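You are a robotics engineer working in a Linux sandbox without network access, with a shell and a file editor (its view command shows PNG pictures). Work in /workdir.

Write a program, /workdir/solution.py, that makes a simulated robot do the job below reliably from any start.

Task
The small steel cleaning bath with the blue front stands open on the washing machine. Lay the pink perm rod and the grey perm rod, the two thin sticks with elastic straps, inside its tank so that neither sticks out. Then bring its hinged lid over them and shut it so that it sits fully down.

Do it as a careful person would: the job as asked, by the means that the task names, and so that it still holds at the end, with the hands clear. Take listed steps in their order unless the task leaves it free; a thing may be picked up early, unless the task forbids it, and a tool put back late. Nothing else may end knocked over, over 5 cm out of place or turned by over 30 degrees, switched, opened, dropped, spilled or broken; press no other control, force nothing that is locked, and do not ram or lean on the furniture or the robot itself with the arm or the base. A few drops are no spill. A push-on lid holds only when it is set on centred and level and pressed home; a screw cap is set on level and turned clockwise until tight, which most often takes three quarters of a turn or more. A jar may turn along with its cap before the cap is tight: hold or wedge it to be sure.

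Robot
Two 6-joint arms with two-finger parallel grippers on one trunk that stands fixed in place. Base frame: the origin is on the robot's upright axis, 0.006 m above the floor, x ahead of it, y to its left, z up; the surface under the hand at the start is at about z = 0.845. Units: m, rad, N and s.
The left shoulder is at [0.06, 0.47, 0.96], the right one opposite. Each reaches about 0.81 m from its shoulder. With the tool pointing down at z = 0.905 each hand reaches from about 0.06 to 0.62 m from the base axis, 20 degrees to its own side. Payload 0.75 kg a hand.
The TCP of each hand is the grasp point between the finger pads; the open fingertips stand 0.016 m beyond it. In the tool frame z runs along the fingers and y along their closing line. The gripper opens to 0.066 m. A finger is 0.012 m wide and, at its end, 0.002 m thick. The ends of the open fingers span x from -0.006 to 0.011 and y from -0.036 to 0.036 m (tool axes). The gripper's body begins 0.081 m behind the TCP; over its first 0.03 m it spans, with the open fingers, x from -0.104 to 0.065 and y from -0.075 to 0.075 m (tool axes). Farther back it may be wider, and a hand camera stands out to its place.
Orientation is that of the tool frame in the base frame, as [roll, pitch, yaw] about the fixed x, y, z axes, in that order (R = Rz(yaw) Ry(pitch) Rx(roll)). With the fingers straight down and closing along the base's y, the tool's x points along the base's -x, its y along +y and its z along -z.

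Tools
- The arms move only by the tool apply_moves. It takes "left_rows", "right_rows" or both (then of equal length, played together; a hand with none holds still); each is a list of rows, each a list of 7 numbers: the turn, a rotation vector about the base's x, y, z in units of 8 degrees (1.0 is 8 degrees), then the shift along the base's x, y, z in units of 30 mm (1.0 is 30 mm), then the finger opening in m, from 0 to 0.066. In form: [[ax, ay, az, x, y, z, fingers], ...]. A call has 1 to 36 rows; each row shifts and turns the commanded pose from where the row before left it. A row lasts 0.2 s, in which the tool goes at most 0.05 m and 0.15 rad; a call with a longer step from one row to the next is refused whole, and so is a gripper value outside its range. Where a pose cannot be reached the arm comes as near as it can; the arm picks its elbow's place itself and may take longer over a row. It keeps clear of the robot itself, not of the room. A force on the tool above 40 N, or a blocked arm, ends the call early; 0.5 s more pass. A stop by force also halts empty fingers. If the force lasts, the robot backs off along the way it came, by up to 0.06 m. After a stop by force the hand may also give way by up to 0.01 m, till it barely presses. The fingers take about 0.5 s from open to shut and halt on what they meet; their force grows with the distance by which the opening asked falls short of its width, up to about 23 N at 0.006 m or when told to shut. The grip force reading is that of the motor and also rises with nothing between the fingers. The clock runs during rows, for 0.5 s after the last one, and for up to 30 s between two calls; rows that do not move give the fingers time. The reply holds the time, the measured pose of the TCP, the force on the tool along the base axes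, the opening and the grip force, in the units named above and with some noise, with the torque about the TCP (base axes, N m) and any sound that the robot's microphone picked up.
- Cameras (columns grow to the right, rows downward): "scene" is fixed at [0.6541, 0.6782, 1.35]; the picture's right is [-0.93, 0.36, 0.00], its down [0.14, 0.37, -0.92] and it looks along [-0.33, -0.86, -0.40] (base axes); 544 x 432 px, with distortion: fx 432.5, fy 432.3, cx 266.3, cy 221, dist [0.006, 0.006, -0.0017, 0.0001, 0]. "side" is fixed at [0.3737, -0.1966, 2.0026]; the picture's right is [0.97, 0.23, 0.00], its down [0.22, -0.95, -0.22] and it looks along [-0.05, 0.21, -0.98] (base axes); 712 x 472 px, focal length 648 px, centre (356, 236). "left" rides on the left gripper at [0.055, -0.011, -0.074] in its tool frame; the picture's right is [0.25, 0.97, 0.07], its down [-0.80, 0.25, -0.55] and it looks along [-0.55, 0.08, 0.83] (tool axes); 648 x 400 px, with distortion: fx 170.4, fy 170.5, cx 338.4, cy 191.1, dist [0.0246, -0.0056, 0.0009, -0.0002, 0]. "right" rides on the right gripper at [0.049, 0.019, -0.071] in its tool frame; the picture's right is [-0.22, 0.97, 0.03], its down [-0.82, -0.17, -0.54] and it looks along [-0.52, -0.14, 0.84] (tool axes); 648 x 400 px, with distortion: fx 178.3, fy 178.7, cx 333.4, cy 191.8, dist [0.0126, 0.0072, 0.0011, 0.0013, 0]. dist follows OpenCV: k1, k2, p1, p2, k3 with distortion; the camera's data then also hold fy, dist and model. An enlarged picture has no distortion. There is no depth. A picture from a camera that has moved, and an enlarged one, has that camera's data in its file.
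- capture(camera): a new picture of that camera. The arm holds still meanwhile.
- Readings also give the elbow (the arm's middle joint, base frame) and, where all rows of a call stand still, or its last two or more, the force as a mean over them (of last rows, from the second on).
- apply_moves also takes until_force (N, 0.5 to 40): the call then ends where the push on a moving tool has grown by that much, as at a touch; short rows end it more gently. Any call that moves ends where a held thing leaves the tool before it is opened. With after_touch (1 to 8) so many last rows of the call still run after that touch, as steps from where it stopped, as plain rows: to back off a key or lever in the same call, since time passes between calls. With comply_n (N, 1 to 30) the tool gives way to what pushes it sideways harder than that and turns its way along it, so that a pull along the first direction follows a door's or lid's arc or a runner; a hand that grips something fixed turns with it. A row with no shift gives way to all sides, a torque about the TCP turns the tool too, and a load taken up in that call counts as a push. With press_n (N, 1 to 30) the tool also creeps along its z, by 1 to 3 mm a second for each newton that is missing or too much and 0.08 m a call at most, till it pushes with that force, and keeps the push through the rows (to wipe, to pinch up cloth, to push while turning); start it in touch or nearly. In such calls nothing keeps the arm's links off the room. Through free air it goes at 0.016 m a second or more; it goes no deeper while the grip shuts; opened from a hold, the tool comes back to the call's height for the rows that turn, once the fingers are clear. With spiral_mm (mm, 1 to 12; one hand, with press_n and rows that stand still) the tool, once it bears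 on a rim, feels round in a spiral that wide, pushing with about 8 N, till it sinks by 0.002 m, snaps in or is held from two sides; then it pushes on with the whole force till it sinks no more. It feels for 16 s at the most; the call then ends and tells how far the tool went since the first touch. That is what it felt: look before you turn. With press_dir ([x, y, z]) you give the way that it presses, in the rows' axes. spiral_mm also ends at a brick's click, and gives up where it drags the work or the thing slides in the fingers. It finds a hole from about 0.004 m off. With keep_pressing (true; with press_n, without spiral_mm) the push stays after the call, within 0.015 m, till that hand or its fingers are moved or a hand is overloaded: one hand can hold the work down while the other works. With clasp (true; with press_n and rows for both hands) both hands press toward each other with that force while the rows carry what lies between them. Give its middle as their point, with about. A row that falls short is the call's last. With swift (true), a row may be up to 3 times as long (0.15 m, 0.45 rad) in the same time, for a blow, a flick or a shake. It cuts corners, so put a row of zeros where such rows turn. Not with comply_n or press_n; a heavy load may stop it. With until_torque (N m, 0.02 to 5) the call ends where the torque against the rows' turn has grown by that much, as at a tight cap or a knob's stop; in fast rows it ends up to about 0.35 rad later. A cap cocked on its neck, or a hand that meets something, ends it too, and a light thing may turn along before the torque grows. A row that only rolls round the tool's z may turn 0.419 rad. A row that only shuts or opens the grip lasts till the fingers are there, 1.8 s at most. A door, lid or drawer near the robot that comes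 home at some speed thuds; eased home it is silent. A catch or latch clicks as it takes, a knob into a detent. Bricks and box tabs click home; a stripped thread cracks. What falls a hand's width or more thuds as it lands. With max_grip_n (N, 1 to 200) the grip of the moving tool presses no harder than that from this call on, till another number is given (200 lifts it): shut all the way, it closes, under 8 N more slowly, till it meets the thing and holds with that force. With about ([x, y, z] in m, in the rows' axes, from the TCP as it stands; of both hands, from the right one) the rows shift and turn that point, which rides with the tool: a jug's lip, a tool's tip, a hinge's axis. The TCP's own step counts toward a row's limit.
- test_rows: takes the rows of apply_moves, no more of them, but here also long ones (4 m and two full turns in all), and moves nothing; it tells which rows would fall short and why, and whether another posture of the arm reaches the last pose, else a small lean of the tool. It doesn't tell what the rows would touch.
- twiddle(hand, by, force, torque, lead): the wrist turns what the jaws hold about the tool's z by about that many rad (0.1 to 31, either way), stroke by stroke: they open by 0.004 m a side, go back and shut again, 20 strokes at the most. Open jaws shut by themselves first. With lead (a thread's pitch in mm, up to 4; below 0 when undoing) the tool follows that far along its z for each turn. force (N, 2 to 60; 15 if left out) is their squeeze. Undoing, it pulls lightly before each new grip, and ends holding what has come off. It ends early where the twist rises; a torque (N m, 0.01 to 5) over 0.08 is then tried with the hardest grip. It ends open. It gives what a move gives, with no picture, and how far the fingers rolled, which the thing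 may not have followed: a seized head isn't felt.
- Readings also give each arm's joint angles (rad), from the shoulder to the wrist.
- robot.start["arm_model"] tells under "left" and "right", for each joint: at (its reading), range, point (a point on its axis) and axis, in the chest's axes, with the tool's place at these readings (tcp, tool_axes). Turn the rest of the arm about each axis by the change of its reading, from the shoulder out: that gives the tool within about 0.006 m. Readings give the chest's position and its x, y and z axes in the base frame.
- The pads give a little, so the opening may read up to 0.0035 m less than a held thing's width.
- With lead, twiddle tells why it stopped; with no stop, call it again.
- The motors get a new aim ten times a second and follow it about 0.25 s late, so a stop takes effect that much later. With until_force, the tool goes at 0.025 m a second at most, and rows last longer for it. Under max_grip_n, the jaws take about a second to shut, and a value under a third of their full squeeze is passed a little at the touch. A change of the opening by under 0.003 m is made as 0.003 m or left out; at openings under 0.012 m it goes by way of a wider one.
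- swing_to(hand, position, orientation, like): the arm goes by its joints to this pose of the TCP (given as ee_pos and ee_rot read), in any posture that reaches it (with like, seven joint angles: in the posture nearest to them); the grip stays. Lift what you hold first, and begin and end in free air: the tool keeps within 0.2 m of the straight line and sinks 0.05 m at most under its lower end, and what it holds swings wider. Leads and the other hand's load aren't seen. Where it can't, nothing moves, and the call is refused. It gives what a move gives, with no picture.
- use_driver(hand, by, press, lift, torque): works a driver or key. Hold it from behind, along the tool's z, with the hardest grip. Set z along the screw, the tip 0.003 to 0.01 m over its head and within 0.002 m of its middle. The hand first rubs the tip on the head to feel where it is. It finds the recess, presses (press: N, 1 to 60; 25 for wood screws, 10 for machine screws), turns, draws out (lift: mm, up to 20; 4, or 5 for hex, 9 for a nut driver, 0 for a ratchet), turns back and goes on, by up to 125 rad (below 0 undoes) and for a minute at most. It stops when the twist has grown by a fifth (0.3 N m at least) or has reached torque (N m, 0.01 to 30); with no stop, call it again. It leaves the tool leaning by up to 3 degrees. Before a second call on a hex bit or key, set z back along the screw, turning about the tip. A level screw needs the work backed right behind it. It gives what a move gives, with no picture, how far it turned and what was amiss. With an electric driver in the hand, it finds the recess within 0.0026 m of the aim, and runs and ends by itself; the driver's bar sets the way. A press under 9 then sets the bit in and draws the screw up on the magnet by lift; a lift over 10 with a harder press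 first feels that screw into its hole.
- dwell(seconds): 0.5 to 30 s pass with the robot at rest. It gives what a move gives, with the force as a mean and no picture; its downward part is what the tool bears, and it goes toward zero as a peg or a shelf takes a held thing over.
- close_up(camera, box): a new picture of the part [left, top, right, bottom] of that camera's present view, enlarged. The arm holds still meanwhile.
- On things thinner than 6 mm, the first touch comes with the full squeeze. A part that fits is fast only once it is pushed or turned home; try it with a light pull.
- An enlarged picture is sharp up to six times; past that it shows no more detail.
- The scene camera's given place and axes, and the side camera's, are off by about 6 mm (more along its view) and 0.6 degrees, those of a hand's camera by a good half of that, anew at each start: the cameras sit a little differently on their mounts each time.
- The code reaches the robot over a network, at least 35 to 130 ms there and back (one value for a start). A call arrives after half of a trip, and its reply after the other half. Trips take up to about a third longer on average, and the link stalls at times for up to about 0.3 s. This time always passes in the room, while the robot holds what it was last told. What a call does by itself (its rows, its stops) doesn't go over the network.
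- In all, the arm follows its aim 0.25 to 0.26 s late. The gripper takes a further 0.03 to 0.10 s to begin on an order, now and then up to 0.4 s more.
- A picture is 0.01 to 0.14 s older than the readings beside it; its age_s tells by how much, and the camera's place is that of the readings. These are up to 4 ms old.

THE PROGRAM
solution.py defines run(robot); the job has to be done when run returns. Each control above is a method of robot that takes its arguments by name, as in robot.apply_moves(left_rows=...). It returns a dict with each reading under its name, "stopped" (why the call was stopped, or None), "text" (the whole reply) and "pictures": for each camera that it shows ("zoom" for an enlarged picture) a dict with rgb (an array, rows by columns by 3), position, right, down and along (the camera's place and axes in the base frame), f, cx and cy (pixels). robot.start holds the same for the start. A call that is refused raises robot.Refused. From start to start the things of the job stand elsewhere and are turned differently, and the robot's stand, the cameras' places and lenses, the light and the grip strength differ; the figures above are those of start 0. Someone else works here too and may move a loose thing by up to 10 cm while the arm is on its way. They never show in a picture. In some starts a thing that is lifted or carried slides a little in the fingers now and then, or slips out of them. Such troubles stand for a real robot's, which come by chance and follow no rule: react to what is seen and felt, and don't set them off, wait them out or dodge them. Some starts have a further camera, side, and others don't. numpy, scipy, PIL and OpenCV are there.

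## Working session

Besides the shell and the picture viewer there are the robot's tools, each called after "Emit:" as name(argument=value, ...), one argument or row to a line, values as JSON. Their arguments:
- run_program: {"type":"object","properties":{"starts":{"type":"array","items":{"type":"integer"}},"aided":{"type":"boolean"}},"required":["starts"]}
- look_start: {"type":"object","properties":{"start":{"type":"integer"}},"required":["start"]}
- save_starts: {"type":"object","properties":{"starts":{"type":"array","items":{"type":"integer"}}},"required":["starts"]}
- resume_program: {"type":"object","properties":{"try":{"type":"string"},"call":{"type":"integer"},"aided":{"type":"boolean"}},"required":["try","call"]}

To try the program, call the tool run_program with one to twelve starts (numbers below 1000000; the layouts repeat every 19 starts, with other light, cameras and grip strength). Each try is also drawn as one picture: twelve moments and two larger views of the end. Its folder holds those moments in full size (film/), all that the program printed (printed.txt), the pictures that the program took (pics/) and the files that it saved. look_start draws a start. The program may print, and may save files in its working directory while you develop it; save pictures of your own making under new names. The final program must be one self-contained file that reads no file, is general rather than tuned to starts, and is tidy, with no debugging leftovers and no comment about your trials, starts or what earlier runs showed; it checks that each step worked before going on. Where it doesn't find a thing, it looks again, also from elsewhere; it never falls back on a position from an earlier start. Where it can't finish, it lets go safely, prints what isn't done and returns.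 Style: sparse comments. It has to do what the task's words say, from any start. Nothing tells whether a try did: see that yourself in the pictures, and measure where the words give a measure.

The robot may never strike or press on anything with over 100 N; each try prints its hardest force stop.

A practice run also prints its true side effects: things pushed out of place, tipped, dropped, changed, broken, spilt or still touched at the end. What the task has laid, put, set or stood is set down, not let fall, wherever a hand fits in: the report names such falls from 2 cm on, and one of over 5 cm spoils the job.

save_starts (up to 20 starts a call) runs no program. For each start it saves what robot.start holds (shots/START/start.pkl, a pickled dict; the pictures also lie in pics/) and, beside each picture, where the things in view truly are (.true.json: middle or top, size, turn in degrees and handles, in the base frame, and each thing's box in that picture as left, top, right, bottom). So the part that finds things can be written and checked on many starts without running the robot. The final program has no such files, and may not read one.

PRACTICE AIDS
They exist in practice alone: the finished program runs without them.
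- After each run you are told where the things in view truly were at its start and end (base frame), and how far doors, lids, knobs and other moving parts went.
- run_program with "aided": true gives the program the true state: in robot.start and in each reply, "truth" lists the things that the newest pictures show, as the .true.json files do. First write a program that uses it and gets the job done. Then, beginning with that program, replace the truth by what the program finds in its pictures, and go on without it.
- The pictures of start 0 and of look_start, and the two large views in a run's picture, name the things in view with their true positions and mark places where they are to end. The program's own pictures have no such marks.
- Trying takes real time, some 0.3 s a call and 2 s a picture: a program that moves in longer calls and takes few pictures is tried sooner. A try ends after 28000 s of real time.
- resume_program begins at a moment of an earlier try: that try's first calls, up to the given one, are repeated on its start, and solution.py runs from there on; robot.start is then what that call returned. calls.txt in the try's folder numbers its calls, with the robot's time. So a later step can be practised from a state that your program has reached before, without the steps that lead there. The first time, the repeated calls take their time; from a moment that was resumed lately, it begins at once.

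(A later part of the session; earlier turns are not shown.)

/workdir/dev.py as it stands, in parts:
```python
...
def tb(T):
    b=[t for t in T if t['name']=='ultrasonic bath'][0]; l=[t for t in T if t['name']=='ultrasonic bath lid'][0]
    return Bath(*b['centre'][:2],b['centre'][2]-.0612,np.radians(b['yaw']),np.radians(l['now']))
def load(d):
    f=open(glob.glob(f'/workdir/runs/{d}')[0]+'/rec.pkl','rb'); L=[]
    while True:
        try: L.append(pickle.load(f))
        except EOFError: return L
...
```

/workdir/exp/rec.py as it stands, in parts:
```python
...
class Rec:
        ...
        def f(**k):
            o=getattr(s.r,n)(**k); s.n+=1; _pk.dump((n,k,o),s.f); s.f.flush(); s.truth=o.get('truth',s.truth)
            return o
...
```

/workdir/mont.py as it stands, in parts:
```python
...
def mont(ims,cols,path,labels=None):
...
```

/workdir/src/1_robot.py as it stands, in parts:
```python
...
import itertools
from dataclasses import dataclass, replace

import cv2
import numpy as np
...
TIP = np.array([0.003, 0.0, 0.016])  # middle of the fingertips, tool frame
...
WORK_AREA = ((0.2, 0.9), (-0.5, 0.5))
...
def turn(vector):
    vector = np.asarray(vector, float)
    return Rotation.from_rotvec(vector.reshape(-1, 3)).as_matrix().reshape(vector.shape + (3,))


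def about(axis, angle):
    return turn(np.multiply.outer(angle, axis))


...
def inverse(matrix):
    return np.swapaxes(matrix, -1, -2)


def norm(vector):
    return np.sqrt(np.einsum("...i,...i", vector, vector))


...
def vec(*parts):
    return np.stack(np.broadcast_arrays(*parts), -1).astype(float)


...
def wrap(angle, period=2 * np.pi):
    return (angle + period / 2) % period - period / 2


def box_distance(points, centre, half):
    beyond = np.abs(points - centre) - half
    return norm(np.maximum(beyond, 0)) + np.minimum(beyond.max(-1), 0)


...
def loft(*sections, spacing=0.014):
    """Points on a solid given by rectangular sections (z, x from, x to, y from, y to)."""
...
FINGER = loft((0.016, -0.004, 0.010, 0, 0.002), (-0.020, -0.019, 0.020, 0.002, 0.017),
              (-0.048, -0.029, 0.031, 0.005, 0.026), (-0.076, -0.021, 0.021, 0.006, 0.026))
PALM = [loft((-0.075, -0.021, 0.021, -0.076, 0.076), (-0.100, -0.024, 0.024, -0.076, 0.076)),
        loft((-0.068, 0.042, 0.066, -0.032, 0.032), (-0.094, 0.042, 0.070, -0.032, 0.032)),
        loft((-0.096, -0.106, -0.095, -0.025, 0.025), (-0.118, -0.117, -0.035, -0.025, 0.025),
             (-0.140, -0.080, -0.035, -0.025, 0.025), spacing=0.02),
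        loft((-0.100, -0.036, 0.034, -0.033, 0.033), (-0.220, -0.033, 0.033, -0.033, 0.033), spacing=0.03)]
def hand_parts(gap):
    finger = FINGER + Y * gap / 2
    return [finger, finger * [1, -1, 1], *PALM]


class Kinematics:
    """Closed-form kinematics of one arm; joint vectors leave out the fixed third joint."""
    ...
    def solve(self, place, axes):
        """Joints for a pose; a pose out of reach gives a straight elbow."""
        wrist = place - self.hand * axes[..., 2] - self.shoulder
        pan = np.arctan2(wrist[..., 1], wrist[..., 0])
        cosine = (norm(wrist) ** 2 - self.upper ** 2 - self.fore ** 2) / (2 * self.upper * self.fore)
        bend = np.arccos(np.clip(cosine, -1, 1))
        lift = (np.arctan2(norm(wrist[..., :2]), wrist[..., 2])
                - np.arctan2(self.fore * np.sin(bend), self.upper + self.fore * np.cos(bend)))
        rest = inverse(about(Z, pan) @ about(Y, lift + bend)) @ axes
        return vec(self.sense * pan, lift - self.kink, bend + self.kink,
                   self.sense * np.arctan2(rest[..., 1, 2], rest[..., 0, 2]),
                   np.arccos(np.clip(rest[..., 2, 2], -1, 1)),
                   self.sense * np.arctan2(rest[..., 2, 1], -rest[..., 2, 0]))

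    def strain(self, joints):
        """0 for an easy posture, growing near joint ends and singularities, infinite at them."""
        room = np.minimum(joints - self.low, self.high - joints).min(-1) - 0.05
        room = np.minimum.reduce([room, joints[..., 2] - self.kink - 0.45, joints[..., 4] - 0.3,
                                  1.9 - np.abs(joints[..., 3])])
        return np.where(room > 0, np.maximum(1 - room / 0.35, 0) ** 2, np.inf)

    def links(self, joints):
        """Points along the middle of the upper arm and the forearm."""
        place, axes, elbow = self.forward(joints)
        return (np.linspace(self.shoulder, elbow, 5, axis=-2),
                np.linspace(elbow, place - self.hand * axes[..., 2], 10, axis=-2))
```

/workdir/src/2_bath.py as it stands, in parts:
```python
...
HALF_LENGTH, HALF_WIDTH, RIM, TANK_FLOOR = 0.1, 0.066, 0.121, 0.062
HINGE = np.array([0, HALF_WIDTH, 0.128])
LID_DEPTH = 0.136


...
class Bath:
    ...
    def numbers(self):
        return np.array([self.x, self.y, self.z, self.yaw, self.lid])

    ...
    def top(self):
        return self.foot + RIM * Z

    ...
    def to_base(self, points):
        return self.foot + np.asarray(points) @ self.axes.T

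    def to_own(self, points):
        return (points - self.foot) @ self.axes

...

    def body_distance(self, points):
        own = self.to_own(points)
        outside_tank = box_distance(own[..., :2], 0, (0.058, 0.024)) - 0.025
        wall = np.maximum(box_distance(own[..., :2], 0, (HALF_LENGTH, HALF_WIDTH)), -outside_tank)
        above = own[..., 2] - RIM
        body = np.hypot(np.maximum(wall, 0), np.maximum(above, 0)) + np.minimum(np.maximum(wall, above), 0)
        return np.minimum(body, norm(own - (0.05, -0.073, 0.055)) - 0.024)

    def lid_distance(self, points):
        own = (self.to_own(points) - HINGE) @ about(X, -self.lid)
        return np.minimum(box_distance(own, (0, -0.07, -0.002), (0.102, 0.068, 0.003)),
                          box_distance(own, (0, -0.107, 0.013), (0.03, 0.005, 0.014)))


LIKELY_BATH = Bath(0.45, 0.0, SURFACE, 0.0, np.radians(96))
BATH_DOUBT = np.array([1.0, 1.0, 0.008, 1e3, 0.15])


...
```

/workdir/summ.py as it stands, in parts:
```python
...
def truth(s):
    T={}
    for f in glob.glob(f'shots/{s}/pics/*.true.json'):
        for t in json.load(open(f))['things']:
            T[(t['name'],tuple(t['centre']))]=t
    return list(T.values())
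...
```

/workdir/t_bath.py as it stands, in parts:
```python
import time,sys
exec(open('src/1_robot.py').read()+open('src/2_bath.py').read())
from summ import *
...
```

```bash
cd /workdir && cat dev.py summ.py mont.py t_plan.py exp/rec.py exp/e3.py; ls runs
```

```text
import time,sys,glob
exec(''.join(open(f).read() for f in sorted(glob.glob('/workdir/src/*.py'))))
from summ import *
from mont import mont
def tb(T):
    b=[t for t in T if t['name']=='ultrasonic bath'][0]; l=[t for t in T if t['name']=='ultrasonic bath lid'][0]
    return Bath(*b['centre'][:2],b['centre'][2]-.0612,np.radians(b['yaw']),np.radians(l['now']))
def load(d):
    f=open(glob.glob(f'/workdir/runs/{d}')[0]+'/rec.pkl','rb'); L=[]
    while True:
        try: L.append(pickle.load(f))
        except EOFError: return L
def rgb(v): return np.clip(np.exp(v.tone)-12,0,255).astype('u1')
def draw(v,b=None,rods=(),pts=None):
    im=rgb(v).copy()
    if b is not None:
        P,S,seen=b.edges_in(v)
        for p in P[seen]: cv2.circle(im,tuple(np.rint(p).astype(int)),1,(0,255,0),-1)
    for r in rods:
        for p in v.project(r.points): cv2.circle(im,tuple(np.rint(p).astype(int)),1,(255,255,0),-1)
    if pts is not None:
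        for p in v.project(pts): cv2.circle(im,tuple(np.rint(p).astype(int)),1,(255,0,0),-1)
    return im
def rectv(v,o,a,b,ra,rb,res=.0004,g=.02):
    A=np.arange(*ra,res);B=np.arange(*rb,res)
    im=cv2.remap(rgb(v),v.project(o+A[None,:,None]*a+B[:,None,None]*b).astype('f4'),None,cv2.INTER_CUBIC);o2=im.copy()
    for t in np.arange(-.4,.4,g):
        i=int(round((t-ra[0])/res));j=int(round((t-rb[0])/res));col=(255,0,0) if abs(t)<1e-6 else (0,255,0)
        cv2.line(o2,(i,0),(i,9999),col);cv2.line(o2,(0,j),(9999,j),col)
    return cv2.addWeighted(im,.8,o2,.2,0)
import pickle,json,glob,sys,os
import numpy as np
np.set_printoptions(precision=3,suppress=True)
def truth(s):
    T={}
    for f in glob.glob(f'shots/{s}/pics/*.true.json'):
        for t in json.load(open(f))['things']:
            T[(t['name'],tuple(t['centre']))]=t
    return list(T.values())
if __name__=='__main__':
  for s in (sys.argv[1:] or sorted(map(int,os.listdir('shots')))):
    d=pickle.load(open(f'shots/{s}/start.pkl','rb'))
    print('==',s,'L',d['left_ee_pos'],'R',d['right_ee_pos'])
    for c in ('scene','side'):
        if c in d['pictures']:
            p=d['pictures'][c];print('  ',c,p['position'],p['along'],p['f'],p['rgb'].shape)
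    for t in sorted(truth(s),key=lambda t:t['name']):
        if 'dial' in t['name'] or 'dryer' in t['name'] or 'cord' in t['name'] or 'timer' in t['name']: continue
        print('     ',{k:v for k,v in t.items() if k not in('box','moves','shut_open')})
import pickle,sys,os,cv2,numpy as np
def mont(ims,cols,path,labels=None):
    h=max(i.shape[0] for i in ims);w=max(i.shape[1] for i in ims)
    rows=(len(ims)+cols-1)//cols
    M=np.zeros((rows*h,cols*w,3),np.uint8)
    for k,i in enumerate(ims):
        i=np.ascontiguousarray(i).copy()
        if labels: cv2.putText(i,str(labels[k]),(4,18),0,.6,(255,255,0),2)
        M[k//cols*h:k//cols*h+i.shape[0],k%cols*w:k%cols*w+i.shape[1]]=i
    cv2.imwrite(path,M[...,::-1])
if __name__=='__main__':
    S=sorted(map(int,os.listdir('shots')))
    D={s:pickle.load(open(f'shots/{s}/start.pkl','rb')) for s in S}
    for c in('scene','side'):
        for j in range(2):
            ss=S[1:][j*9:j*9+9]
            mont([D[s]['pictures'][c]['rgb'] for s in ss],3,f'v/{c}{j}.png',ss)
import time,sys,glob
exec(''.join(open(f).read() for f in sorted(glob.glob('src/[1-4]*.py'))))
from summ import *
def tb(T):
    b=[t for t in T if t['name']=='ultrasonic bath'][0]; l=[t for t in T if t['name']=='ultrasonic bath lid'][0]
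    return Bath(*b['centre'][:2],b['centre'][2]-.0612,np.radians(b['yaw']),np.radians(l['now']))
d=pickle.load(open(f'shots/0/start.pkl','rb'))
class A:
    def __init__(s,h): s.name=h; s.model=Kinematics(d['arm_model'][h],d['chest position'])
    def as_read(s,p,R): return p,R
ARMS=[A('left'),A('right')]
def one(s):
    T=truth(s); B=tb(T); sc=Scene(B,np.zeros((0,3)),np.zeros((0,3))); out=f'{s}'; t=time.time()
    for r in sorted([t for t in T if t['name']=='perm rod'],key=lambda t:t['centre'][1]):
        rod=Rod('p',np.array(r['centre']),np.radians(r['yaw'])); out+=' |'
        for a in ARMS:
            G=grasps(a,sc,rod)
            if not G: continue
            c,g,p=cheapest_transfer(a,sc,G,*tank_spots(B,[]),TANK_HOVER)
            out+=f' {a.name[0]} g{G[0].cost:.1f} '+(f'{g.cost:.1f}+{p.cost:.1f} p{np.degrees(g.pitch):.0f} l{np.degrees(g.lean):.0f},{np.degrees(p.lean):.0f}' if g else 'NONE')
    t1=time.time()
    out+=' | lid '+' '.join(f'{lid_stroke(a,sc,u,.11)[0]:.1f}' for a in ARMS for u in(-.068,.068))
    return out+f' {t1-t:.0f} {time.time()-t1:.0f}s'
if __name__=='__main__':
    from multiprocessing import Pool
    for o in Pool(2).imap(one,sys.argv[1:] or [s for s in range(19) if s!=17]): print(o)

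import pickle as _pk
class Rec:
    def __init__(s,r,drop=()):
        s.r=r; s.Refused=r.Refused; s.n=0; s.start=dict(r.start); s.start['pictures']={k:v for k,v in r.start['pictures'].items() if k not in drop}
        s.f=open('rec.pkl','wb'); _pk.dump(('start',{},s.start),s.f); s.truth=r.start.get('truth')
    def __getattr__(s,n):
        def f(**k):
            o=getattr(s.r,n)(**k); s.n+=1; _pk.dump((n,k,o),s.f); s.f.flush(); s.truth=o.get('truth',s.truth)
            return o
        return f
def run(robot):
    robot=Rec(robot); rig=Rig(robot); T=robot.truth; f=open('log.txt','w')
    b=[t for t in T if t['name']=='ultrasonic bath'][0]; l=[t for t in T if t['name']=='ultrasonic bath lid'][0]
    B=Bath(*b['centre'][:2],b['centre'][2]-.0612,np.radians(b['yaw']),np.radians(l['now']))
    out=[]
    for name,arm in rig.arms.items():
        m=arm.model; d=B.top-m.shoulder; pan=np.arctan2(d[1],d[0]); home=np.array([m.sense*pan,-.25,1,0,1.8,0])
        arm.follow([home])
        for az,tilt,dist,roll in((0,.75,.48,0),(0,.75,.48,1.5),(0,.75,.48,-1.5),(0,.8,.33,-1.5),(0,.8,.33,0),(.6,.8,.33,0),(-.6,.8,.33,0),(0,.55,.30,0),(0,.55,.30,2.6),(0,.75,.48,0)):
            R=about(Z,pan+az)@about(Y,np.pi-tilt)@about(Z,roll); p=B.top-R@(SIGHT*dist+arm.lens); q=m.solve(p,R)
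            if not np.isfinite(m.strain(q)): continue
            P=p+np.vstack(hand_parts(.066))@R.T
            if B.lid_distance(P).min()<.02: continue
            arm.follow([q]); arm.play([arm.aim]*2)
            pm,Rm=arm.pose; s=robot.start; R0=Rotation.from_euler('xyz',s[name+'_ee_rot']).as_matrix(); pic=dict(s['pictures'][name])
            for k in('right','down','along'): pic[k]=Rm@R0.T@pic[k]
            pic['position']=pm+Rm@arm.lens
            v=rig.close_up(View(name,pic),B.top,.2)
            b2,v=register(B,v,np.array([1e-4]*4+[.02]))
            out.append((name,arm.joints,arm.pose,arm.lens,v.fix,edge_match(b2,v),m))
            tip=pm+Rm@TIP; dt=v.origin+turn(v.fix[:3])@(tip-v.given_origin)-tip
            print(name,np.round(arm.joints,2),'m%.2f %.2f'%edge_match(b2,v),'rot base',np.round(np.degrees(v.fix[:3]),1),'tool',np.round(np.degrees(v.fix[:3]@Rm),1),'cam',np.round(v.fix[3:]*1e3),'tip',np.round(dt*1e3),'tool',np.round(dt@Rm*1e3),file=f,flush=True)
        arm.follow([home*[0,1,1,1,1,1]])
    _pk.dump([o[:-1] for o in out],open('out.pkl','wb'))
002_start8
003_start10
004_start10
004_start13
004_start18
007_start1
007_start12
```

```bash
cd /workdir && python -c "
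from dev import *
d=pickle.load(open('shots/8/start.pkl','rb'))
mont([d['pictures'][c]['rgb'] for c in ('scene','side','left','right')],2,'v/a.png')
for t in truth(8): print({k:v for k,v in t.items() if k!='box'})
" | cut -c1-260
```

```text
{'name': 'perm rod', 'centre': [0.565, -0.19, 0.848], 'size': [0.076, 0.012, 0.014], 'yaw': 120.0, 'tilt': 0, 'foot_top_z': [0.841, 0.855]}
{'name': 'ultrasonic bath', 'centre': [0.518, 0.035, 0.902], 'size': [0.2, 0.132, 0.122], 'yaw': -119.0, 'tilt': 0, 'foot_top_z': [0.841, 0.964]}
{'name': 'perm rod', 'centre': [0.476, 0.24, 0.848], 'size': [0.076, 0.012, 0.014], 'yaw': 140.0, 'tilt': 0, 'foot_top_z': [0.841, 0.855]}
{'name': 'ultrasonic bath lid', 'centre': [0.585, -0.003, 1.038], 'handles': [[0.613, -0.018, 1.069]], 'moves': 'turns', 'axis': [0.49, 0.87, 0.0], 'pivot': [0.575, 0.003, 0.969], 'now': 100.0, 'shut_open': [0.0, 100.0]}
{'name': 'ultrasonic bath timer', 'centre': [0.427, 0.028, 0.896], 'handles': [[0.422, 0.031, 0.896]], 'moves': 'turns', 'axis': [0.87, -0.49, 0.0], 'pivot': [0.435, 0.024, 0.896], 'now': 0.0, 'shut_open': [0.0, 240.0]}
{'name': 'ultrasonic bath cord', 'centre': [0.55, -0.132, 0.872], 'corners': [[0.547, -0.05, 0.866], [0.508, -0.157, 0.88], [0.533, -0.186, 0.872], [0.625, -0.119, 0.867]], 'top_z': 0.883}
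{'name': 'washer program dial', 'centre': [0.254, 0.034, 0.768], 'handles': [[0.252, 0.034, 0.768]], 'moves': 'turns', 'axis': [1.0, 0.06, 0.0], 'pivot': [0.264, 0.035, 0.768], 'now': -0.0, 'shut_open': [0.0, 315.0]}
{'name': 'washer power button', 'centre': [0.271, -0.12, 0.752], 'handles': [[0.269, -0.12, 0.752]], 'moves': 'slides', 'axis': [1.0, 0.06, 0.0], 'now': -0.0, 'shut_open': [0.0, 0.002]}
{'name': 'washer soap drawer', 'centre': [0.335, 0.22, 0.761], 'handles': [[0.229, 0.218, 0.742]], 'moves': 'slides', 'axis': [-1.0, -0.06, 0.0], 'now': 0.0, 'shut_open': [0.0, 0.2]}
{'name': 'washer start button', 'centre': [0.277, -0.225, 0.752], 'handles': [[0.276, -0.225, 0.752]], 'moves': 'slides', 'axis': [1.0, 0.06, 0.0], 'now': -0.0, 'shut_open': [0.0, 0.002]}
```

View /workdir/v/a.png

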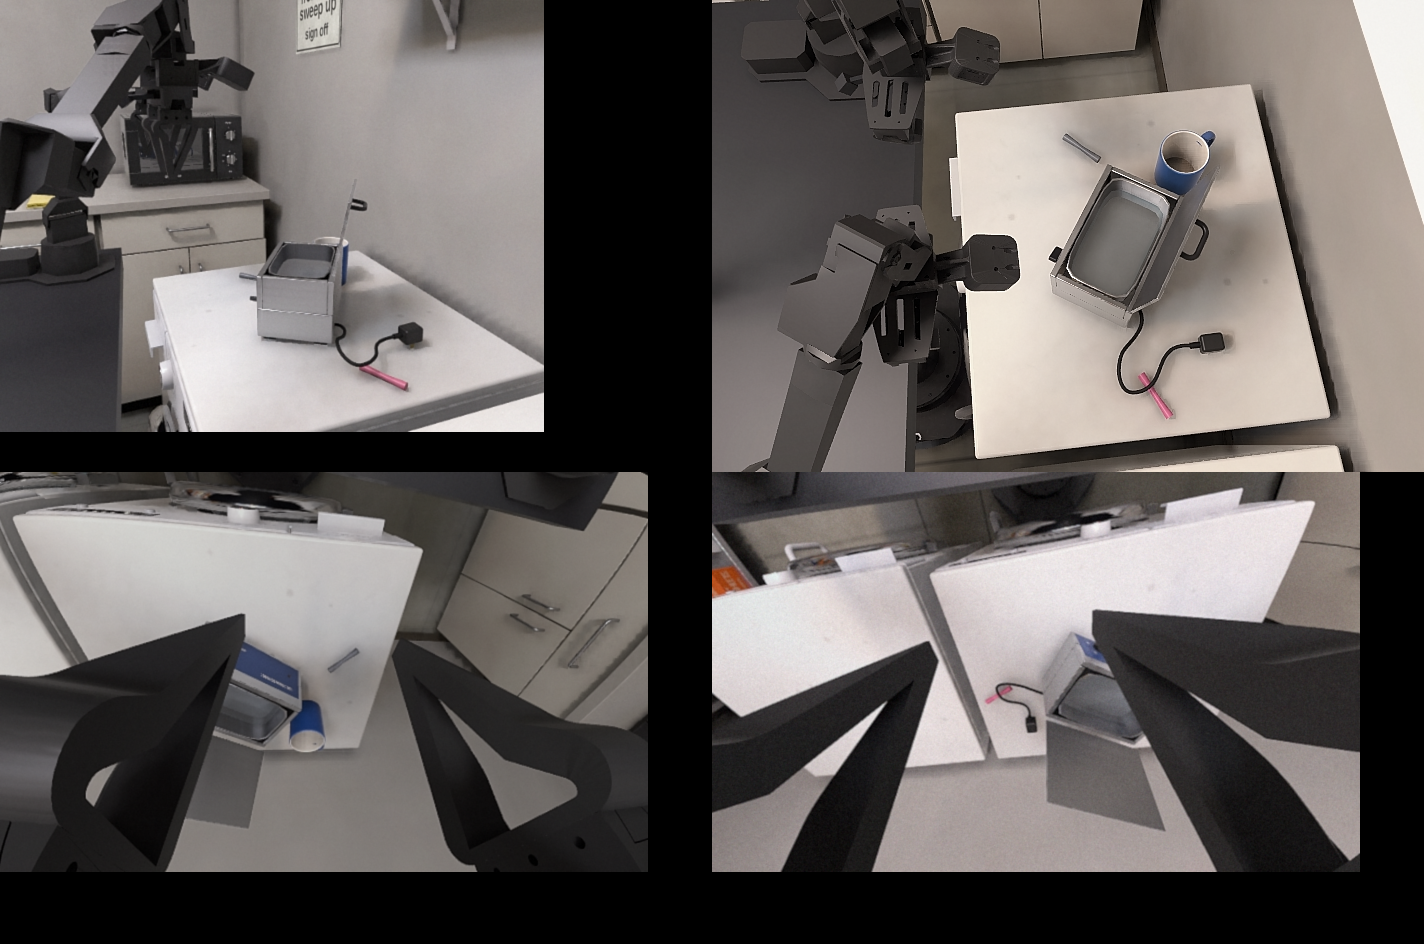

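```bash
cd /workdir && cp -r src exp/src_old && python - <<'EOF'
import re
p='src/1_robot.py'; s=open(p).read()
s=s.replace('''def box_distance(points, centre, half):
    beyond = np.abs(points - centre) - half
    return norm(np.maximum(beyond, 0)) + np.minimum(beyond.max(-1), 0)
''','''def corner_distance(*beyond):
    """Signed distance from a solid, given how far a point lies beyond each of its square-set faces."""
    return np.sqrt(sum(np.maximum(way, 0) ** 2 for way in beyond)) + np.minimum(reduce(np.maximum, beyond), 0)


def box_distance(points, centre, half):
    return corner_distance(*[np.abs(points[..., k] - centre[k]) - half[k] for k in range(len(half))])


def crowding(room, least, plenty):
    """A cost: 0 with plenty of room, 1 with the least that will do, rising steeply below that."""
    lack = np.maximum(plenty - room, 0) / (plenty - least)
    return np.where(lack < 1, lack ** 2, 15 * lack - 14)


def minimise(cost, bounds, size=50, rounds=50):
    """Differential evolution: the lowest cost within bounds and its parameters."""
    dice = np.random.default_rng(0)
    low, high = np.transpose(bounds)
    pool = dice.uniform(low, high, (20 * size, len(low)))
    costs = np.concatenate([cost(*part.T) for part in np.split(pool, 20)])
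    pool, costs = pool[costs.argsort()[:size]], np.sort(costs)[:size]
    for k in range(rounds):
        leaders = pool[dice.choice(costs.argsort()[:max(5, size - 2 * k)], size)]
        first, second = pool[dice.integers(size, size=(2, size))]
        trials = pool + dice.uniform(0.2, 0.8, (size, 1)) * (leaders - pool + first - second)
        nudged = pool + dice.normal(size=pool.shape) * (high - low) * 0.06 * (1 - k / rounds)
        trials = np.clip(np.where(dice.random((size, 1)) < 0.3 + k / rounds, trials, nudged), low, high)
        trial_costs = cost(*trials.T)
        better = trial_costs < costs
        pool[better], costs[better] = trials[better], trial_costs[better]
    return costs.min(), pool[costs.argmin()]
''')
s=s.replace("from dataclasses import dataclass, replace\n","from dataclasses import dataclass, replace\nfrom functools import reduce\n")
s=s.replace('''        """Joints for a pose; a pose out of reach gives a straight elbow."""''','''        """Joints for a pose; a pose out of reach gives an overstretched elbow."""''')
s=s.replace("bend = np.arccos(np.clip(cosine, -1, 1))\n","bend = np.arccos(np.clip(cosine, -1, 1)) - np.maximum(cosine - 1, 0)\n")
s=s[:s.index('    def strain')]+'''    def strain(self, joints):
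        """A cost that grows near the joints' ends and near a straight elbow or wrist."""
        return (crowding(np.minimum(joints - self.low, self.high - joints).min(-1), 0.08, 0.3)
                + crowding(joints[..., 2] - self.kink, 0.5, 0.9) + crowding(joints[..., 4], 0.3, 0.6)
                + crowding(-np.abs(joints[..., 3]), -1.9, -1.4))

'''+s[s.index('    def links'):]
open(p,'w').write(s)
p='src/2_bath.py'; s=open(p).read()
a=s.index('    def body_distance'); b=s.index('LIKELY_BATH =')
s=s[:a]+'''    def body_distance(self, points):
        own = self.to_own(points)
        wall = np.maximum(box_distance(own, (0, 0), (HALF_LENGTH, HALF_WIDTH)), tank_room(own))
        return np.minimum(corner_distance(wall, own[..., 2] - RIM), norm(own - TIMER) - 0.024)

    def lid_distance(self, points, angle=None):
        own = (self.to_own(points) - HINGE) @ about(-X, self.lid if angle is None else angle)
        return np.minimum(box_distance(own, (0, -0.07, -0.002), (0.102, 0.068, 0.003)),
                          box_distance(own, (0, -0.107, 0.013), (0.03, 0.005, 0.014)))


def tank_room(own):
    """How far points in the bath's frame lie within the tank's walls."""
    return 0.025 - box_distance(own, (0, 0), (0.06, 0.0255))


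'''+s[b:]
s=s.replace("LID_DEPTH = 0.136\n","TIMER = np.array([0.05, -0.073, 0.055])\n")
open(p,'w').write(s)
EOF
cat > src/4_plan.py <<'EOF'
# ---------------------------------------------------------------- planning

GRASP_HOVER, GRASP_GAP, RELEASE_GAP = 0.045, 0.036, 0.016
FINGER_POINTS = 2 * len(FINGER)


def hand_points(place, axes, gap):
    return place[..., None, :] + np.vstack(hand_parts(gap)) @ inverse(axes)


def cloud_distance(cloud, points, limit=0.04):
    return np.minimum(cloud.query(points, distance_upper_bound=limit)[0], limit)


@dataclass
class Scene:
    """What stands on the work top. Cord and plug are a cloud of points."""
    bath: Bath
    mugs: np.ndarray
    cord: cKDTree

    def surroundings_distance(self, points):
        return reduce(np.minimum, [corner_distance(norm((points - foot)[..., :2]) - 0.045, points[..., 2] - foot[2] - 0.1)
                                   for foot in self.mugs], WORK_AREA[0][1] - 0.06 - points[..., 0])

    def distance(self, points):
        return reduce(np.minimum, [self.bath.body_distance(points), self.bath.lid_distance(points),
                                   self.surroundings_distance(points)])


def posture_cost(arm, scene, place, axes):
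    joints = arm.model.solve(*arm.as_read(place, axes))
    return arm.model.strain(joints) + crowding(scene.distance(arm.model.links(joints)[1]).min(-1), 0.05, 0.075)


@dataclass(frozen=True)
class Grip:
    """How a rod sits between the fingers: its middle and its direction in the tool frame."""
    offset: float
    pitch: float

    @property
    def middle(self):
        depth = (ROD_HEIGHT - 0.006 * np.abs(np.sin(self.pitch))) / np.cos(self.pitch)
        return TIP - np.multiply.outer(depth, Z) - (self.offset * self.direction.T).T

    @property
    def direction(self):
        return vec(-np.cos(self.pitch), 0, -np.sin(self.pitch))

    @property
    def points(self):
        return self.middle[..., None, :] + np.linspace(-ROD_HALF, ROD_HALF, 9)[:, None] * self.direction[..., None, :]


@dataclass(frozen=True)
class Reach:
    """A true pose of the tool and the way from there to its hover."""
    place: np.ndarray
    axes: np.ndarray
    lift: np.ndarray

    def path(self, count):
        return self.place + np.multiply.outer(np.linspace(0, 1, count), self.lift)


def reach_for(grip, middle, yaw, lean, tilt, slant, height):
    """lean turns the tool round the rod, tilt raises one of the rod's ends, slant bends the way up toward the tool."""
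    axes = about(Z, yaw) @ about(Y, tilt) @ about(X, lean) @ about(Y, np.pi + grip.pitch)
    place = middle + np.multiply.outer(ROD_HALF * np.abs(np.sin(tilt)), Z) - np.einsum("...ij,...j", axes, grip.middle)
    way = np.multiply.outer(1 - slant, Z) - (slant * axes[..., 2].T).T
    return Reach(place, axes, height * way / np.maximum(way[..., 2:], 0.3))


def reach_cost(arm, scene, reach, gap, count):
    points = hand_points(reach.path(count), reach.axes, gap)
    room = np.minimum(scene.distance(points).min((0, -1)), points[0, :, FINGER_POINTS:, 2].min(-1) - scene.bath.z - 0.01)
    return 3 * crowding(room, 0.004, 0.022) + 1.5 * posture_cost(arm, scene, reach.path(2), reach.axes).max(0)


def grasp_cost(arm, scene, reach):
    return reach_cost(arm, scene, reach, GRASP_GAP, 2)


def tank_cost(scene, laid, path):
    return 2 * crowding(scene.bath.body_distance(path).min((0, -1)), 0.01, 0.026)


def plan_transfer(arm, scene, rod, laid):
    def unpack(flip, offset, pitch, lean, slant, u, v, yaw, drop_lean, tilt, drop_slant):
        grip = Grip(offset, pitch)
        spot = scene.bath.to_base(vec(u, v, TANK_FLOOR + ROD_HEIGHT))
        return (grip, reach_for(grip, rod.middle, rod.yaw + flip, lean, 0 * lean, slant, GRASP_HOVER),
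                reach_for(grip, spot, yaw, drop_lean, tilt, drop_slant, 0.085))

    def cost(*numbers):
        grip, grasp, drop = unpack(*numbers)
        path = drop.path(6)[..., None, :] + grip.points @ inverse(drop.axes)
        return (0.8 * grip.pitch ** 2 + (grip.offset / 0.018) ** 2 + 7 * numbers[3] ** 2 + 25 * numbers[9] ** 2
                + 0.3 * numbers[10] ** 2 + 0.3 * numbers[4] ** 2
                + grasp_cost(arm, scene, grasp) + reach_cost(arm, scene, drop, RELEASE_GAP, 3) + tank_cost(scene, laid, path))

    found = [minimise(cost, [(flip, flip), (-0.028, 0.028), (-1, 1), (-0.55, 0.55), (0, 1), (-0.06, 0.06), (-0.035, 0.035),
                             scene.bath.yaw + way + np.array([-1.7, 1.7]), (-0.8, 0.8), (-0.26, 0.26), (0, 1)])
             for flip in (0, np.pi) for way in (0, np.pi)]
    return [(price, numbers, *unpack(*numbers)) for price, numbers in found]


EOF
cat > t_plan.py <<'EOF'
from dev import *
d=pickle.load(open(f'shots/0/start.pkl','rb'))
class A:
    def __init__(s,h): s.name=h; s.model=Kinematics(d['arm_model'][h],d['chest position'])
    def as_read(s,p,R): return p,R
ARMS=[A('left'),A('right')]
def one(s):
    T=truth(s); B=tb(T); sc=Scene(B,np.zeros((0,3)),None); out=f'{s} bath {B.x:.2f} {B.y:.2f} {np.degrees(B.yaw):.0f}'; t=time.time()
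    for r in sorted([t for t in T if t['name']=='perm rod'],key=lambda t:t['centre'][1]):
        rod=Rod('p',np.array(r['centre']),np.radians(r['yaw']))
        a=ARMS[int(rod.middle[1]<0)]
        F=plan_transfer(a,sc,rod,[]); c,n,grip,g,p=min(F,key=lambda f:f[0])
        room=sc.distance(hand_points(p.path(4),p.axes,RELEASE_GAP)).min(); rr=B.body_distance(p.path(9)[:,None]+grip.points@p.axes.T).min()
        bend=[a.model.solve(x.path(2),x.axes)[:,2].min()-a.model.kink for x in(g,p)]
        out+=f'\n   {a.name[0]} {np.round([f[0] for f in F],1)} off{n[1]*1e3:.0f} pit{np.degrees(n[2]):.0f} lean{np.degrees(n[3]):.0f},{np.degrees(n[8]):.0f} tilt{np.degrees(n[9]):.0f} yaw{np.degrees(wrap(n[7]-B.yaw)):.0f} uv{n[5]*1e3:.0f},{n[6]*1e3:.0f} sl{n[10]:.1f} room{room*1e3:.0f} rod{rr*1e3:.0f} bend{np.round(bend,2)}'
    return out+f' {time.time()-t:.0f}s'
if __name__=='__main__':
    from multiprocessing import Pool
    print(len(FINGER),[len(p) for p in PALM])
    for o in Pool(2).imap(one,sys.argv[1:] or [s for s in range(19) if s!=17]): print(o)
EOF
export OMP_NUM_THREADS=1 OPENBLAS_NUM_THREADS=1; time python t_plan.py
```

```text
92 [90, 44, 62, 72]
0 bath 0.37 0.01 73
   r [4.2 3.1 3.7 4.3] off-0 pit29 lean9,-12 tilt-3 yaw-170 uv3,8 sl0.3 room6 rod36 bend[0.81 0.82]
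   l [ 3.9 11.6  9.3  4.6] off0 pit22 lean2,12 tilt5 yaw0 uv8,-0 sl0.5 room4 rod25 bend[1.18 0.66] 9s
1 bath 0.39 0.02 -83
   r [2.  2.2 2.1 2.1] off1 pit3 lean-2,21 tilt4 yaw1 uv19,13 sl0.5 room8 rod25 bend[1.08 0.83]
   l [1.7 1.9 1.8 1.8] off-3 pit-9 lean-0,22 tilt6 yaw2 uv-20,15 sl0.3 room10 rod27 bend[1.13 0.84] 9s
2 bath 0.43 0.13 76
   r [17.3 18.7 19.6 17.7] off-5 pit-28 lean2,-10 tilt-9 yaw2 uv-16,-5 sl0.3 room-2 rod21 bend[1.77 0.54]
   l [ 7.2 12.5  7.8  6.9] off-27 pit-20 lean3,-6 tilt15 yaw179 uv14,-8 sl0.3 room10 rod33 bend[2.05 0.67] 9s
3 bath 0.52 0.04 14
   r [17.2  7.7  9.3  4.9] off3 pit23 lean-0,-12 tilt6 yaw-173 uv-7,6 sl0.6 room4 rod24 bend[1.32 0.53]
   l [26.1 11.8 22.7 27.7] off-1 pit27 lean4,5 tilt9 yaw179 uv-15,-1 sl0.4 room2 rod17 bend[1.68 0.58] 8s
4 bath 0.54 0.03 -120
   r [ 7.1 24.9 15.7  9.1] off7 pit22 lean-3,11 tilt9 yaw2 uv-1,-4 sl0.9 room4 rod19 bend[1.25 0.5 ]
   l [5.4 5.  4.2 4.3] off-5 pit-10 lean-1,28 tilt9 yaw4 uv-22,20 sl0.8 room7 rod25 bend[1.77 0.54] 8s
5 bath 0.35 0.01 -91
   r [1.7 1.7 1.8 1.8] off2 pit-1 lean2,21 tilt3 yaw1 uv19,14 sl0.5 room9 rod27 bend[1.71 0.85]
   l [2.3 2.3 2.4 2.3] off-2 pit-9 lean-16,21 tilt6 yaw1 uv-20,14 sl0.2 room10 rod27 bend[0.8  0.92] 9s
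6 bath 0.39 0.02 -133
   r [2.5 3.2 2.7 3.3] off-1 pit18 lean-2,14 tilt3 yaw-8 uv14,11 sl0.5 room7 rod24 bend[1.21 0.77]
   l [1.3 1.3 1.3 1.2] off1 pit5 lean0,-20 tilt-4 yaw-178 uv-16,15 sl0.3 room11 rod31 bend[1.36 0.87] 9s
7 bath 0.49 0.04 -99
   r [4.  7.  4.7 5.7] off2 pit20 lean-5,13 tilt7 yaw-6 uv8,7 sl0.6 room5 rod24 bend[1.84 0.68]
   l [2.4 2.3 2.6 2.2] off2 pit10 lean4,-21 tilt-3 yaw-178 uv-19,15 sl0.6 room8 rod25 bend[1.74 0.78] 9s
8 bath 0.52 0.04 -119
   r [8.2 7.3 5.6 9.9] off0 pit26 lean13,7 tilt8 yaw-20 uv8,15 sl0.7 room4 rod20 bend[0.82 0.64]
   l [3.6 3.1 3.  3.2] off-5 pit-9 lean-2,23 tilt7 yaw3 uv-21,17 sl0.8 room10 rod25 bend[1.4  0.59] 9s
9 bath 0.55 0.05 -67
   r [25.9 25.4 24.3 25.5] off4 pit19 lean-8,34 tilt6 yaw-11 uv14,0 sl0.5 room-6 rod25 bend[1.71 0.57]
   l [4.1 3.1 4.4 3.1] off3 pit16 lean5,-15 tilt6 yaw-179 uv-7,7 sl0.7 room7 rod25 bend[1.49 0.7 ] 9s
10 bath 0.46 0.00 3
   r [3.6 4.  4.2 2.9] off2 pit21 lean-12,-21 tilt-7 yaw-173 uv-13,15 sl0.8 room8 rod26 bend[0.78 0.85]
   l [14.7 27.8 27.3  8.1] off11 pit32 lean-17,4 tilt1 yaw180 uv-3,-8 sl0.6 room3 rod25 bend[0.89 0.72] 9s
11 bath 0.51 -0.07 -139
   r [4.3 3.7 2.8 5.2] off-4 pit19 lean5,13 tilt6 yaw-10 uv12,11 sl0.4 room7 rod27 bend[1.74 0.86]
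   l [24.4 24.3 24.5 24.1] off-4 pit1 lean-2,-41 tilt0 yaw-179 uv-5,-8 sl0.5 room-7 rod22 bend[1.73 0.68] 9s
12 bath 0.39 0.09 -96
   r [3.5 4.5 4.2 4.6] off2 pit18 lean2,15 tilt5 yaw-2 uv7,6 sl0.7 room5 rod24 bend[1.53 0.72]
   l [2.8 2.8 2.  2.1] off2 pit10 lean-1,18 tilt-6 yaw-3 uv9,9 sl0.5 room9 rod36 bend[0.9  0.98] 9s
13 bath 0.46 0.02 8
   r [3.8 5.8 3.7 2.6] off4 pit15 lean1,-19 tilt-2 yaw-179 uv-14,11 sl0.8 room8 rod23 bend[1.49 0.7 ]
   l [13.3 27.  28.  10. ] off3 pit34 lean-6,0 tilt6 yaw164 uv-2,-13 sl0.6 room2 rod22 bend[0.98 0.96] 9s
14 bath 0.41 -0.04 26
   r [1.6 1.6 1.5 1.6] off-2 pit-7 lean-0,19 tilt4 yaw0 uv-21,13 sl0.6 room11 rod25 bend[1.14 0.81]
   l [28.6 26.7 29.7 27.4] off3 pit9 lean-11,40 tilt-6 yaw174 uv10,35 sl0.0 room-4 rod12 bend[1.49 1.19] 9s
15 bath 0.43 0.11 97
   r [30.3 14.2 18.6 28.5] off2 pit23 lean6,11 tilt10 yaw-179 uv-13,-2 sl0.6 room1 rod13 bend[1.57 0.55]
   l [3.8 2.  1.9 2.5] off2 pit10 lean0,17 tilt2 yaw-5 uv17,13 sl0.4 room9 rod26 bend[1.69 0.81] 9s
16 bath 0.46 0.13 -149
   r [27.2 17.6 15.7 28.9] off8 pit32 lean-15,-3 tilt7 yaw7 uv4,-3 sl0.4 room0 rod28 bend[0.9  0.49]
   l [1.8 1.8 1.8 1.9] off-3 pit-4 lean-0,-23 tilt3 yaw179 uv-3,16 sl0.3 room9 rod33 bend[2.09 1.13] 9s
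18 bath 0.37 0.09 14
   r [3.9 2.9 3.7 2.8] off1 pit13 lean-0,-17 tilt5 yaw-177 uv-9,11 sl0.8 room8 rod25 bend[1.46 0.7 ]
   l [ 8.9 13.4 11.8  8.9] off-27 pit-22 lean6,-3 tilt15 yaw-1 uv-16,-19 sl0.4 room5 rod31 bend[1.14 0.9 ] 9s
real	1m19.800s
user	1m55.795s
sys	0m41.626s
```

```bash
cd /workdir && cat > exp/t_place.py <<'EOF'
import sys; sys.path.insert(0,'/workdir')
from t_plan import *
import dev
dev.PALM[1]=loft((-0.066, 0.042, 0.063, -0.025, 0.025), (-0.094, 0.042, 0.066, -0.025, 0.025))
def one(job):
    s,h=job
    T=truth(s); B=tb(T); sc=Scene(B,np.zeros((0,3)),None); a=ARMS[h=='r']; out=f'{s}{h} bath {B.x:.2f} {B.y:.2f} {np.degrees(B.yaw):.0f}'; t=time.time()
    def unpack(offset,pitch,u,v,yaw,lean,tilt,slant):
        grip=Grip(offset,pitch); return grip,reach_for(grip,B.to_base(vec(u,v,TANK_FLOOR+ROD_HEIGHT)),B.yaw+yaw,lean,tilt,slant,.075)
    def rodp(grip,drop,n):
        P=grip.middle[...,None,:]+np.linspace(-.032,.032,5)[:,None]*grip.direction[...,None,:]
        return B.body_distance(drop.path(n)[...,None,:]+P@inverse(drop.axes)).min((0,-1))-.006
    def cost(*n):
        grip,drop=unpack(*n)
        return .5*n[1]**2+(n[0]/.035)**2+12*n[6]**2+.2*n[7]**2+reach_cost(a,sc,drop,RELEASE_GAP,2)+2*crowding(rodp(grip,drop,6),.004,.02)
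    R=[minimise(cost,[(-.028,.028),(-1,1),(-.06,.06),(-.035,.035),(y-.55,y+.55),(-.9,.9),(-.4,.4),(0,1)],size=50,rounds=70) for y in np.arange(-4,4)*np.pi/4]
    for c,n in sorted(R,key=lambda r:r[0])[:2]:
        grip,p=unpack(*n); room=sc.distance(hand_points(p.path(4),p.axes,RELEASE_GAP)).min(); q=a.model.solve(p.path(2),p.axes)
        out+=f'\n   {c:.1f} off{n[0]*1e3:.0f} pit{np.degrees(n[1]):.0f} lean{np.degrees(n[5]):.0f} tilt{np.degrees(n[6]):.0f} yaw{np.degrees(n[4]):.0f} uv{n[2]*1e3:.0f},{n[3]*1e3:.0f} sl{n[7]:.1f} room{room*1e3:.0f} rod{rodp(grip,p,9)*1e3:.0f} bend{q[:,2].min()-a.model.kink:.2f} q5 {q[:,4].max():.2f}'
    return out+f' {time.time()-t:.0f}s'
if __name__=='__main__':
    from multiprocessing import Pool
    for o in Pool(2).imap(one,[(int(j[:-1]),j[-1]) for j in '0l 1r 2r 2l 3l 4r 9r 10l 11l 13l 14l 15r 16r 18l'.split()]): print(o)
EOF
export OMP_NUM_THREADS=1 OPENBLAS_NUM_THREADS=1; time python exp/t_place.py
```

```text
0l bath 0.37 0.01 73
   3.3 off-2 pit23 lean11 tilt6 yaw-9 uv13,7 sl0.2 room5 rod29 bend0.66 q5 1.64
   3.4 off10 pit28 lean-27 tilt-17 yaw-65 uv5,0 sl0.6 room11 rod16 bend0.83 q5 1.42 5s
1r bath 0.39 0.02 -83
   1.3 off-17 pit17 lean-6 tilt4 yaw-89 uv25,0 sl0.0 room16 rod12 bend0.78 q5 1.28
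   1.5 off-10 pit-12 lean-24 tilt10 yaw-183 uv25,17 sl0.6 room12 rod22 bend0.83 q5 1.31 5s
2r bath 0.43 0.13 76
   5.8 off21 pit53 lean10 tilt-13 yaw-182 uv14,-1 sl0.9 room2 rod25 bend0.63 q5 0.77
   6.9 off19 pit29 lean45 tilt-23 yaw-121 uv0,-2 sl0.7 room4 rod16 bend0.51 q5 0.90 5s
2l bath 0.43 0.13 76
   3.7 off15 pit15 lean-2 tilt-19 yaw-89 uv32,-0 sl0.0 room15 rod14 bend0.86 q5 1.54
   4.2 off-24 pit-23 lean-7 tilt17 yaw-184 uv14,-5 sl0.4 room11 rod33 bend0.70 q5 1.74 6s
3l bath 0.52 0.04 14
   9.0 off23 pit56 lean15 tilt-19 yaw-167 uv16,12 sl1.0 room2 rod25 bend0.49 q5 1.52
   9.5 off-2 pit48 lean2 tilt-10 yaw-180 uv-12,-7 sl0.8 room3 rod9 bend0.49 q5 1.46 6s
4r bath 0.54 0.03 -120
   4.4 off-21 pit30 lean0 tilt12 yaw-33 uv19,10 sl0.4 room5 rod17 bend0.64 q5 0.94
   4.7 off13 pit46 lean16 tilt-13 yaw2 uv-7,-2 sl0.6 room5 rod35 bend0.60 q5 1.00 6s
9r bath 0.55 0.05 -67
   21.9 off-28 pit-2 lean-45 tilt23 yaw-146 uv14,15 sl0.7 room-1 rod8 bend0.49 q5 0.73
   24.0 off-1 pit35 lean33 tilt3 yaw-22 uv1,-6 sl0.2 room-7 rod21 bend0.69 q5 0.72 5s
10l bath 0.46 0.00 3
   5.6 off9 pit29 lean39 tilt-22 yaw-111 uv-5,-1 sl0.7 room6 rod15 bend0.58 q5 1.42
   5.7 off1 pit27 lean4 tilt11 yaw-180 uv5,-9 sl0.9 room4 rod16 bend0.81 q5 1.26 5s
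11l bath 0.51 -0.07 -139
   7.1 off-28 pit33 lean-3 tilt16 yaw-81 uv-23,7 sl0.3 room5 rod6 bend0.51 q5 0.78
   16.2 off28 pit17 lean-52 tilt-23 yaw-167 uv12,33 sl1.0 room2 rod4 bend0.48 q5 0.71 5s
13l bath 0.46 0.02 8
   5.8 off23 pit34 lean36 tilt-21 yaw-129 uv6,-1 sl0.6 room7 rod20 bend0.53 q5 1.43
   5.8 off6 pit54 lean7 tilt-16 yaw-182 uv-4,-10 sl1.0 room3 rod15 bend0.85 q5 1.31 5s
14l bath 0.41 -0.04 26
   24.8 off2 pit45 lean36 tilt-4 yaw151 uv-10,4 sl0.2 room-8 rod19 bend1.28 q5 0.60
   25.0 off-2 pit36 lean-27 tilt12 yaw22 uv-18,8 sl0.2 room-8 rod18 bend0.97 q5 1.11 5s
15r bath 0.43 0.11 97
   6.7 off17 pit48 lean0 tilt-7 yaw166 uv11,-13 sl0.9 room2 rod22 bend0.61 q5 0.95
   7.8 off18 pit47 lean13 tilt-11 yaw-184 uv5,-7 sl0.8 room3 rod29 bend0.60 q5 1.01 6s
16r bath 0.46 0.13 -149
   9.0 off-14 pit27 lean-4 tilt19 yaw0 uv15,-10 sl0.4 room3 rod16 bend0.50 q5 0.92
   12.0 off-20 pit-28 lean45 tilt22 yaw120 uv4,9 sl0.5 room1 rod7 bend0.50 q5 0.99 5s
18l bath 0.37 0.09 14
   4.0 off15 pit18 lean2 tilt-20 yaw-91 uv-31,-0 sl0.1 room15 rod14 bend0.86 q5 1.58
   4.5 off16 pit24 lean4 tilt-21 yaw-131 uv-25,4 sl0.0 room11 rod18 bend0.88 q5 1.60 5s
real	0m38.980s
user	0m52.214s
sys	0m20.739s
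```

```bash
cd /workdir && cat > exp/lag.py <<'EOF'
import sys; sys.path.insert(0,'/workdir')
from dev import *
print({tuple(t['size']) for s in os.listdir('shots') for t in truth(s) if t['name']=='ultrasonic bath'})
for run in ('007_start1','007_start12'):
    L=load(run); s=L[0][2]
    for h in ('left','right')[:1+(run=='007_start1')]:
        m=Kinematics(s['arm_model'][h],s['chest position'])
        P=lambda o:(np.array(o[h+'_ee_pos']),Rotation.from_euler('xyz',o[h+'_ee_rot']).as_matrix())
        p,R=P(s); print(run,h); d=np.zeros(6)
        for n,k,o in L[1:]:
            if h+'_rows' not in k: continue
            for r in k[h+'_rows']:
                q0=m.solve(p,R); p=p+np.array(r[3:6])*.03; R=turn(np.array(r[:3])*np.radians(8))@R
                dq=m.solve(p,R)-q0; d=np.where(abs(dq)>1e-3,np.sign(dq),d)
            if np.abs(k[h+'_rows'][-1][:6]).max()<1e-6: print('  ',np.round(m.solve(p,R),1),' '.join(f"{'+-0'[int(x<0)+2*int(x==0)]}{e:4.0f} " for x,e in zip(d,(m.solve(p,R)-m.solve(*P(o)))*1e3)),np.round((p-P(o)[0])*1e3))
print(m.low,m.high,m.shoulder)
EOF
python exp/lag.py
```

```text
{(0.2, 0.132, 0.122)}
007_start1 left
   [ 0.8 -0.4  1.4  0.1  1.5 -0.1] -  22  - -20  +  24  + -32  - -19  -  14  [-2.  2. -1.]
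   [ 1.1 -0.5  1.4 -0.1  1.4 -1.3] +  14  - -33  +  46  - -22  - -45  -  14  [-1.  2. -1.]
   [ 0.7 -0.6  1.6  0.2  1.4  1.3] -  -3  -  -9  +  20  +  10  - -10  +   1  [-1. -0. -4.]
   [ 0.8 -0.5  2.   0.2  0.9  1.3] +   4  +  22  +   2  +  10  - -13  -  -8  [ 2. -6. -7.]
   [ 0.9 -0.3  1.7  0.1  0.9 -0.1] +  22  +  11  -  -4  - -38  + -14  -  35  [ 1. -5. -1.]
   [ 1.4 -0.1  1.5 -0.7  1.4  1.1] +   7  +  21  - -18  - -16  +  11  +  23  [ 1. -4. -1.]
   [ 0.4  0.   1.3  0.7  1.4 -1.1] -  13  +  -5  -  11  + -13  + -35  -  -2  [ 2. -4. -1.]
   [ 0.9  0.1  1.2  0.   1.4 -0. ] +  20  +   6  -  -1  - -32  - -19  +  27  [ 0. -6. -0.]
   [ 1.1 -0.1  1.5 -0.1  1.2 -2.5] +  -1  - -33  +  33  -   9  - -52  -  -5  [-2.  0.  6.]
   [ 0.8 -0.4  1.4  0.1  1.5 -0.1] -  30  - -18  -   9  + -41  + -12  +  29  [-3.  2.  3.]
007_start1 right
   [ 0.9 -0.4  1.4  0.1  1.4 -0.1] -  -3  - -25  +  11  +   5  -  -3  -  -6  [-5. -6.  4.]
   [ 0.8 -0.5  1.6  0.1  1.3  1.4] - -23  - -21  +  16  +  31  - -13  + -24  [-2. -4.  2.]
   [ 1.1 -0.4  1.4 -0.1  1.4 -1.4] +  12  +  -5  -   7  - -20  + -14  -   7  [1. 1. 1.]
   [ 1.1 -0.3  1.7 -0.1  0.9 -1.4] +   4  +  -0  +  16  - -25  - -23  +  22  [ 3.  0. -3.]
   [ 0.9 -0.2  1.7  0.1  0.9 -0.1] -  -1  +   5  - -16  +  -2  +   5  +   5  [2. 1. 4.]
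   [ 0.5  0.1  1.2  0.7  1.4 -1.1] -   3  +   2  - -10  +  -2  +   1  -  -5  [0. 1. 2.]
   [ 1.4  0.   1.4 -0.7  1.3  1.1] +  -3  - -31  +   7  -   1  +  -8  +   6  [ 0. -6. 12.]
   [ 0.9  0.2  1.1  0.   1.4 -0. ] -  -3  +   5  - -13  +   2  +   4  -  -3  [1. 1. 3.]
   [ 1.  -0.1  1.5 -0.   1.2  2.6] +  -6  - -44  +  30  +  12  - -33  + -10  [-3. -5. 11.]
   [ 0.9 -0.4  1.4  0.1  1.4 -0.1] -   1  - -27  -   4  +  -5  +  -1  -  -5  [-5. -7.  8.]
007_start12 left
   [ 0.7 -0.6  1.5  0.1  1.5 -0.1] -  22  - -12  +  20  + -23  - -23  -  11  [-0. -1. -2.]
   [ 1.1 -0.6  1.5 -0.2  1.5 -1.3] +  25  - -27  +  42  - -33  - -40  -  19  [ 0.  1. -3.]
   [ 0.5 -0.7  1.7  0.2  1.5  1.2] -   2  -  -7  +  20  +   8  -  -9  +   3  [-1. -2. -4.]
   [ 0.6 -0.6  2.1  0.2  0.9  1.2] +  -6  +  17  +   9  -  20  - -14  + -20  [ 3. -3. -7.]
   [ 0.8 -0.5  1.9  0.1  1.  -0.1] +  19  +  13  -  -4  - -34  + -10  -  31  [ 3. -4. -2.]
   [ 1.4 -0.2  1.6 -0.7  1.4  1.2] +  -5  +  14  - -12  -  -1  +   7  +   8  [ 2. -2. -1.]
   [ 0.2 -0.1  1.5  0.7  1.4 -1.2] -  10  +  -8  -  13  +  -5  + -27  -  -5  [ 0. -3. -1.]
   [ 0.8 -0.1  1.4  0.   1.3 -0.1] +  17  + -17  -  -3  - -28  - -11  +  21  [-2. -0.  9.]
   [ 1.  -0.3  1.7 -0.1  1.2 -2.5] +   3  - -32  +  33  -   3  - -51  -  -3  [-2. -0.  4.]
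   [ 0.7 -0.6  1.5  0.1  1.5 -0.1] -  35  - -14  -   7  + -36  + -10  +  27  [-3.  1.  2.]
[-3.054 -1.815  0.035 -3.054 -1.833 -3.054] [3.054 1.222 3.107 3.054 2.199 3.054] [0.06 0.47 0.96]
```

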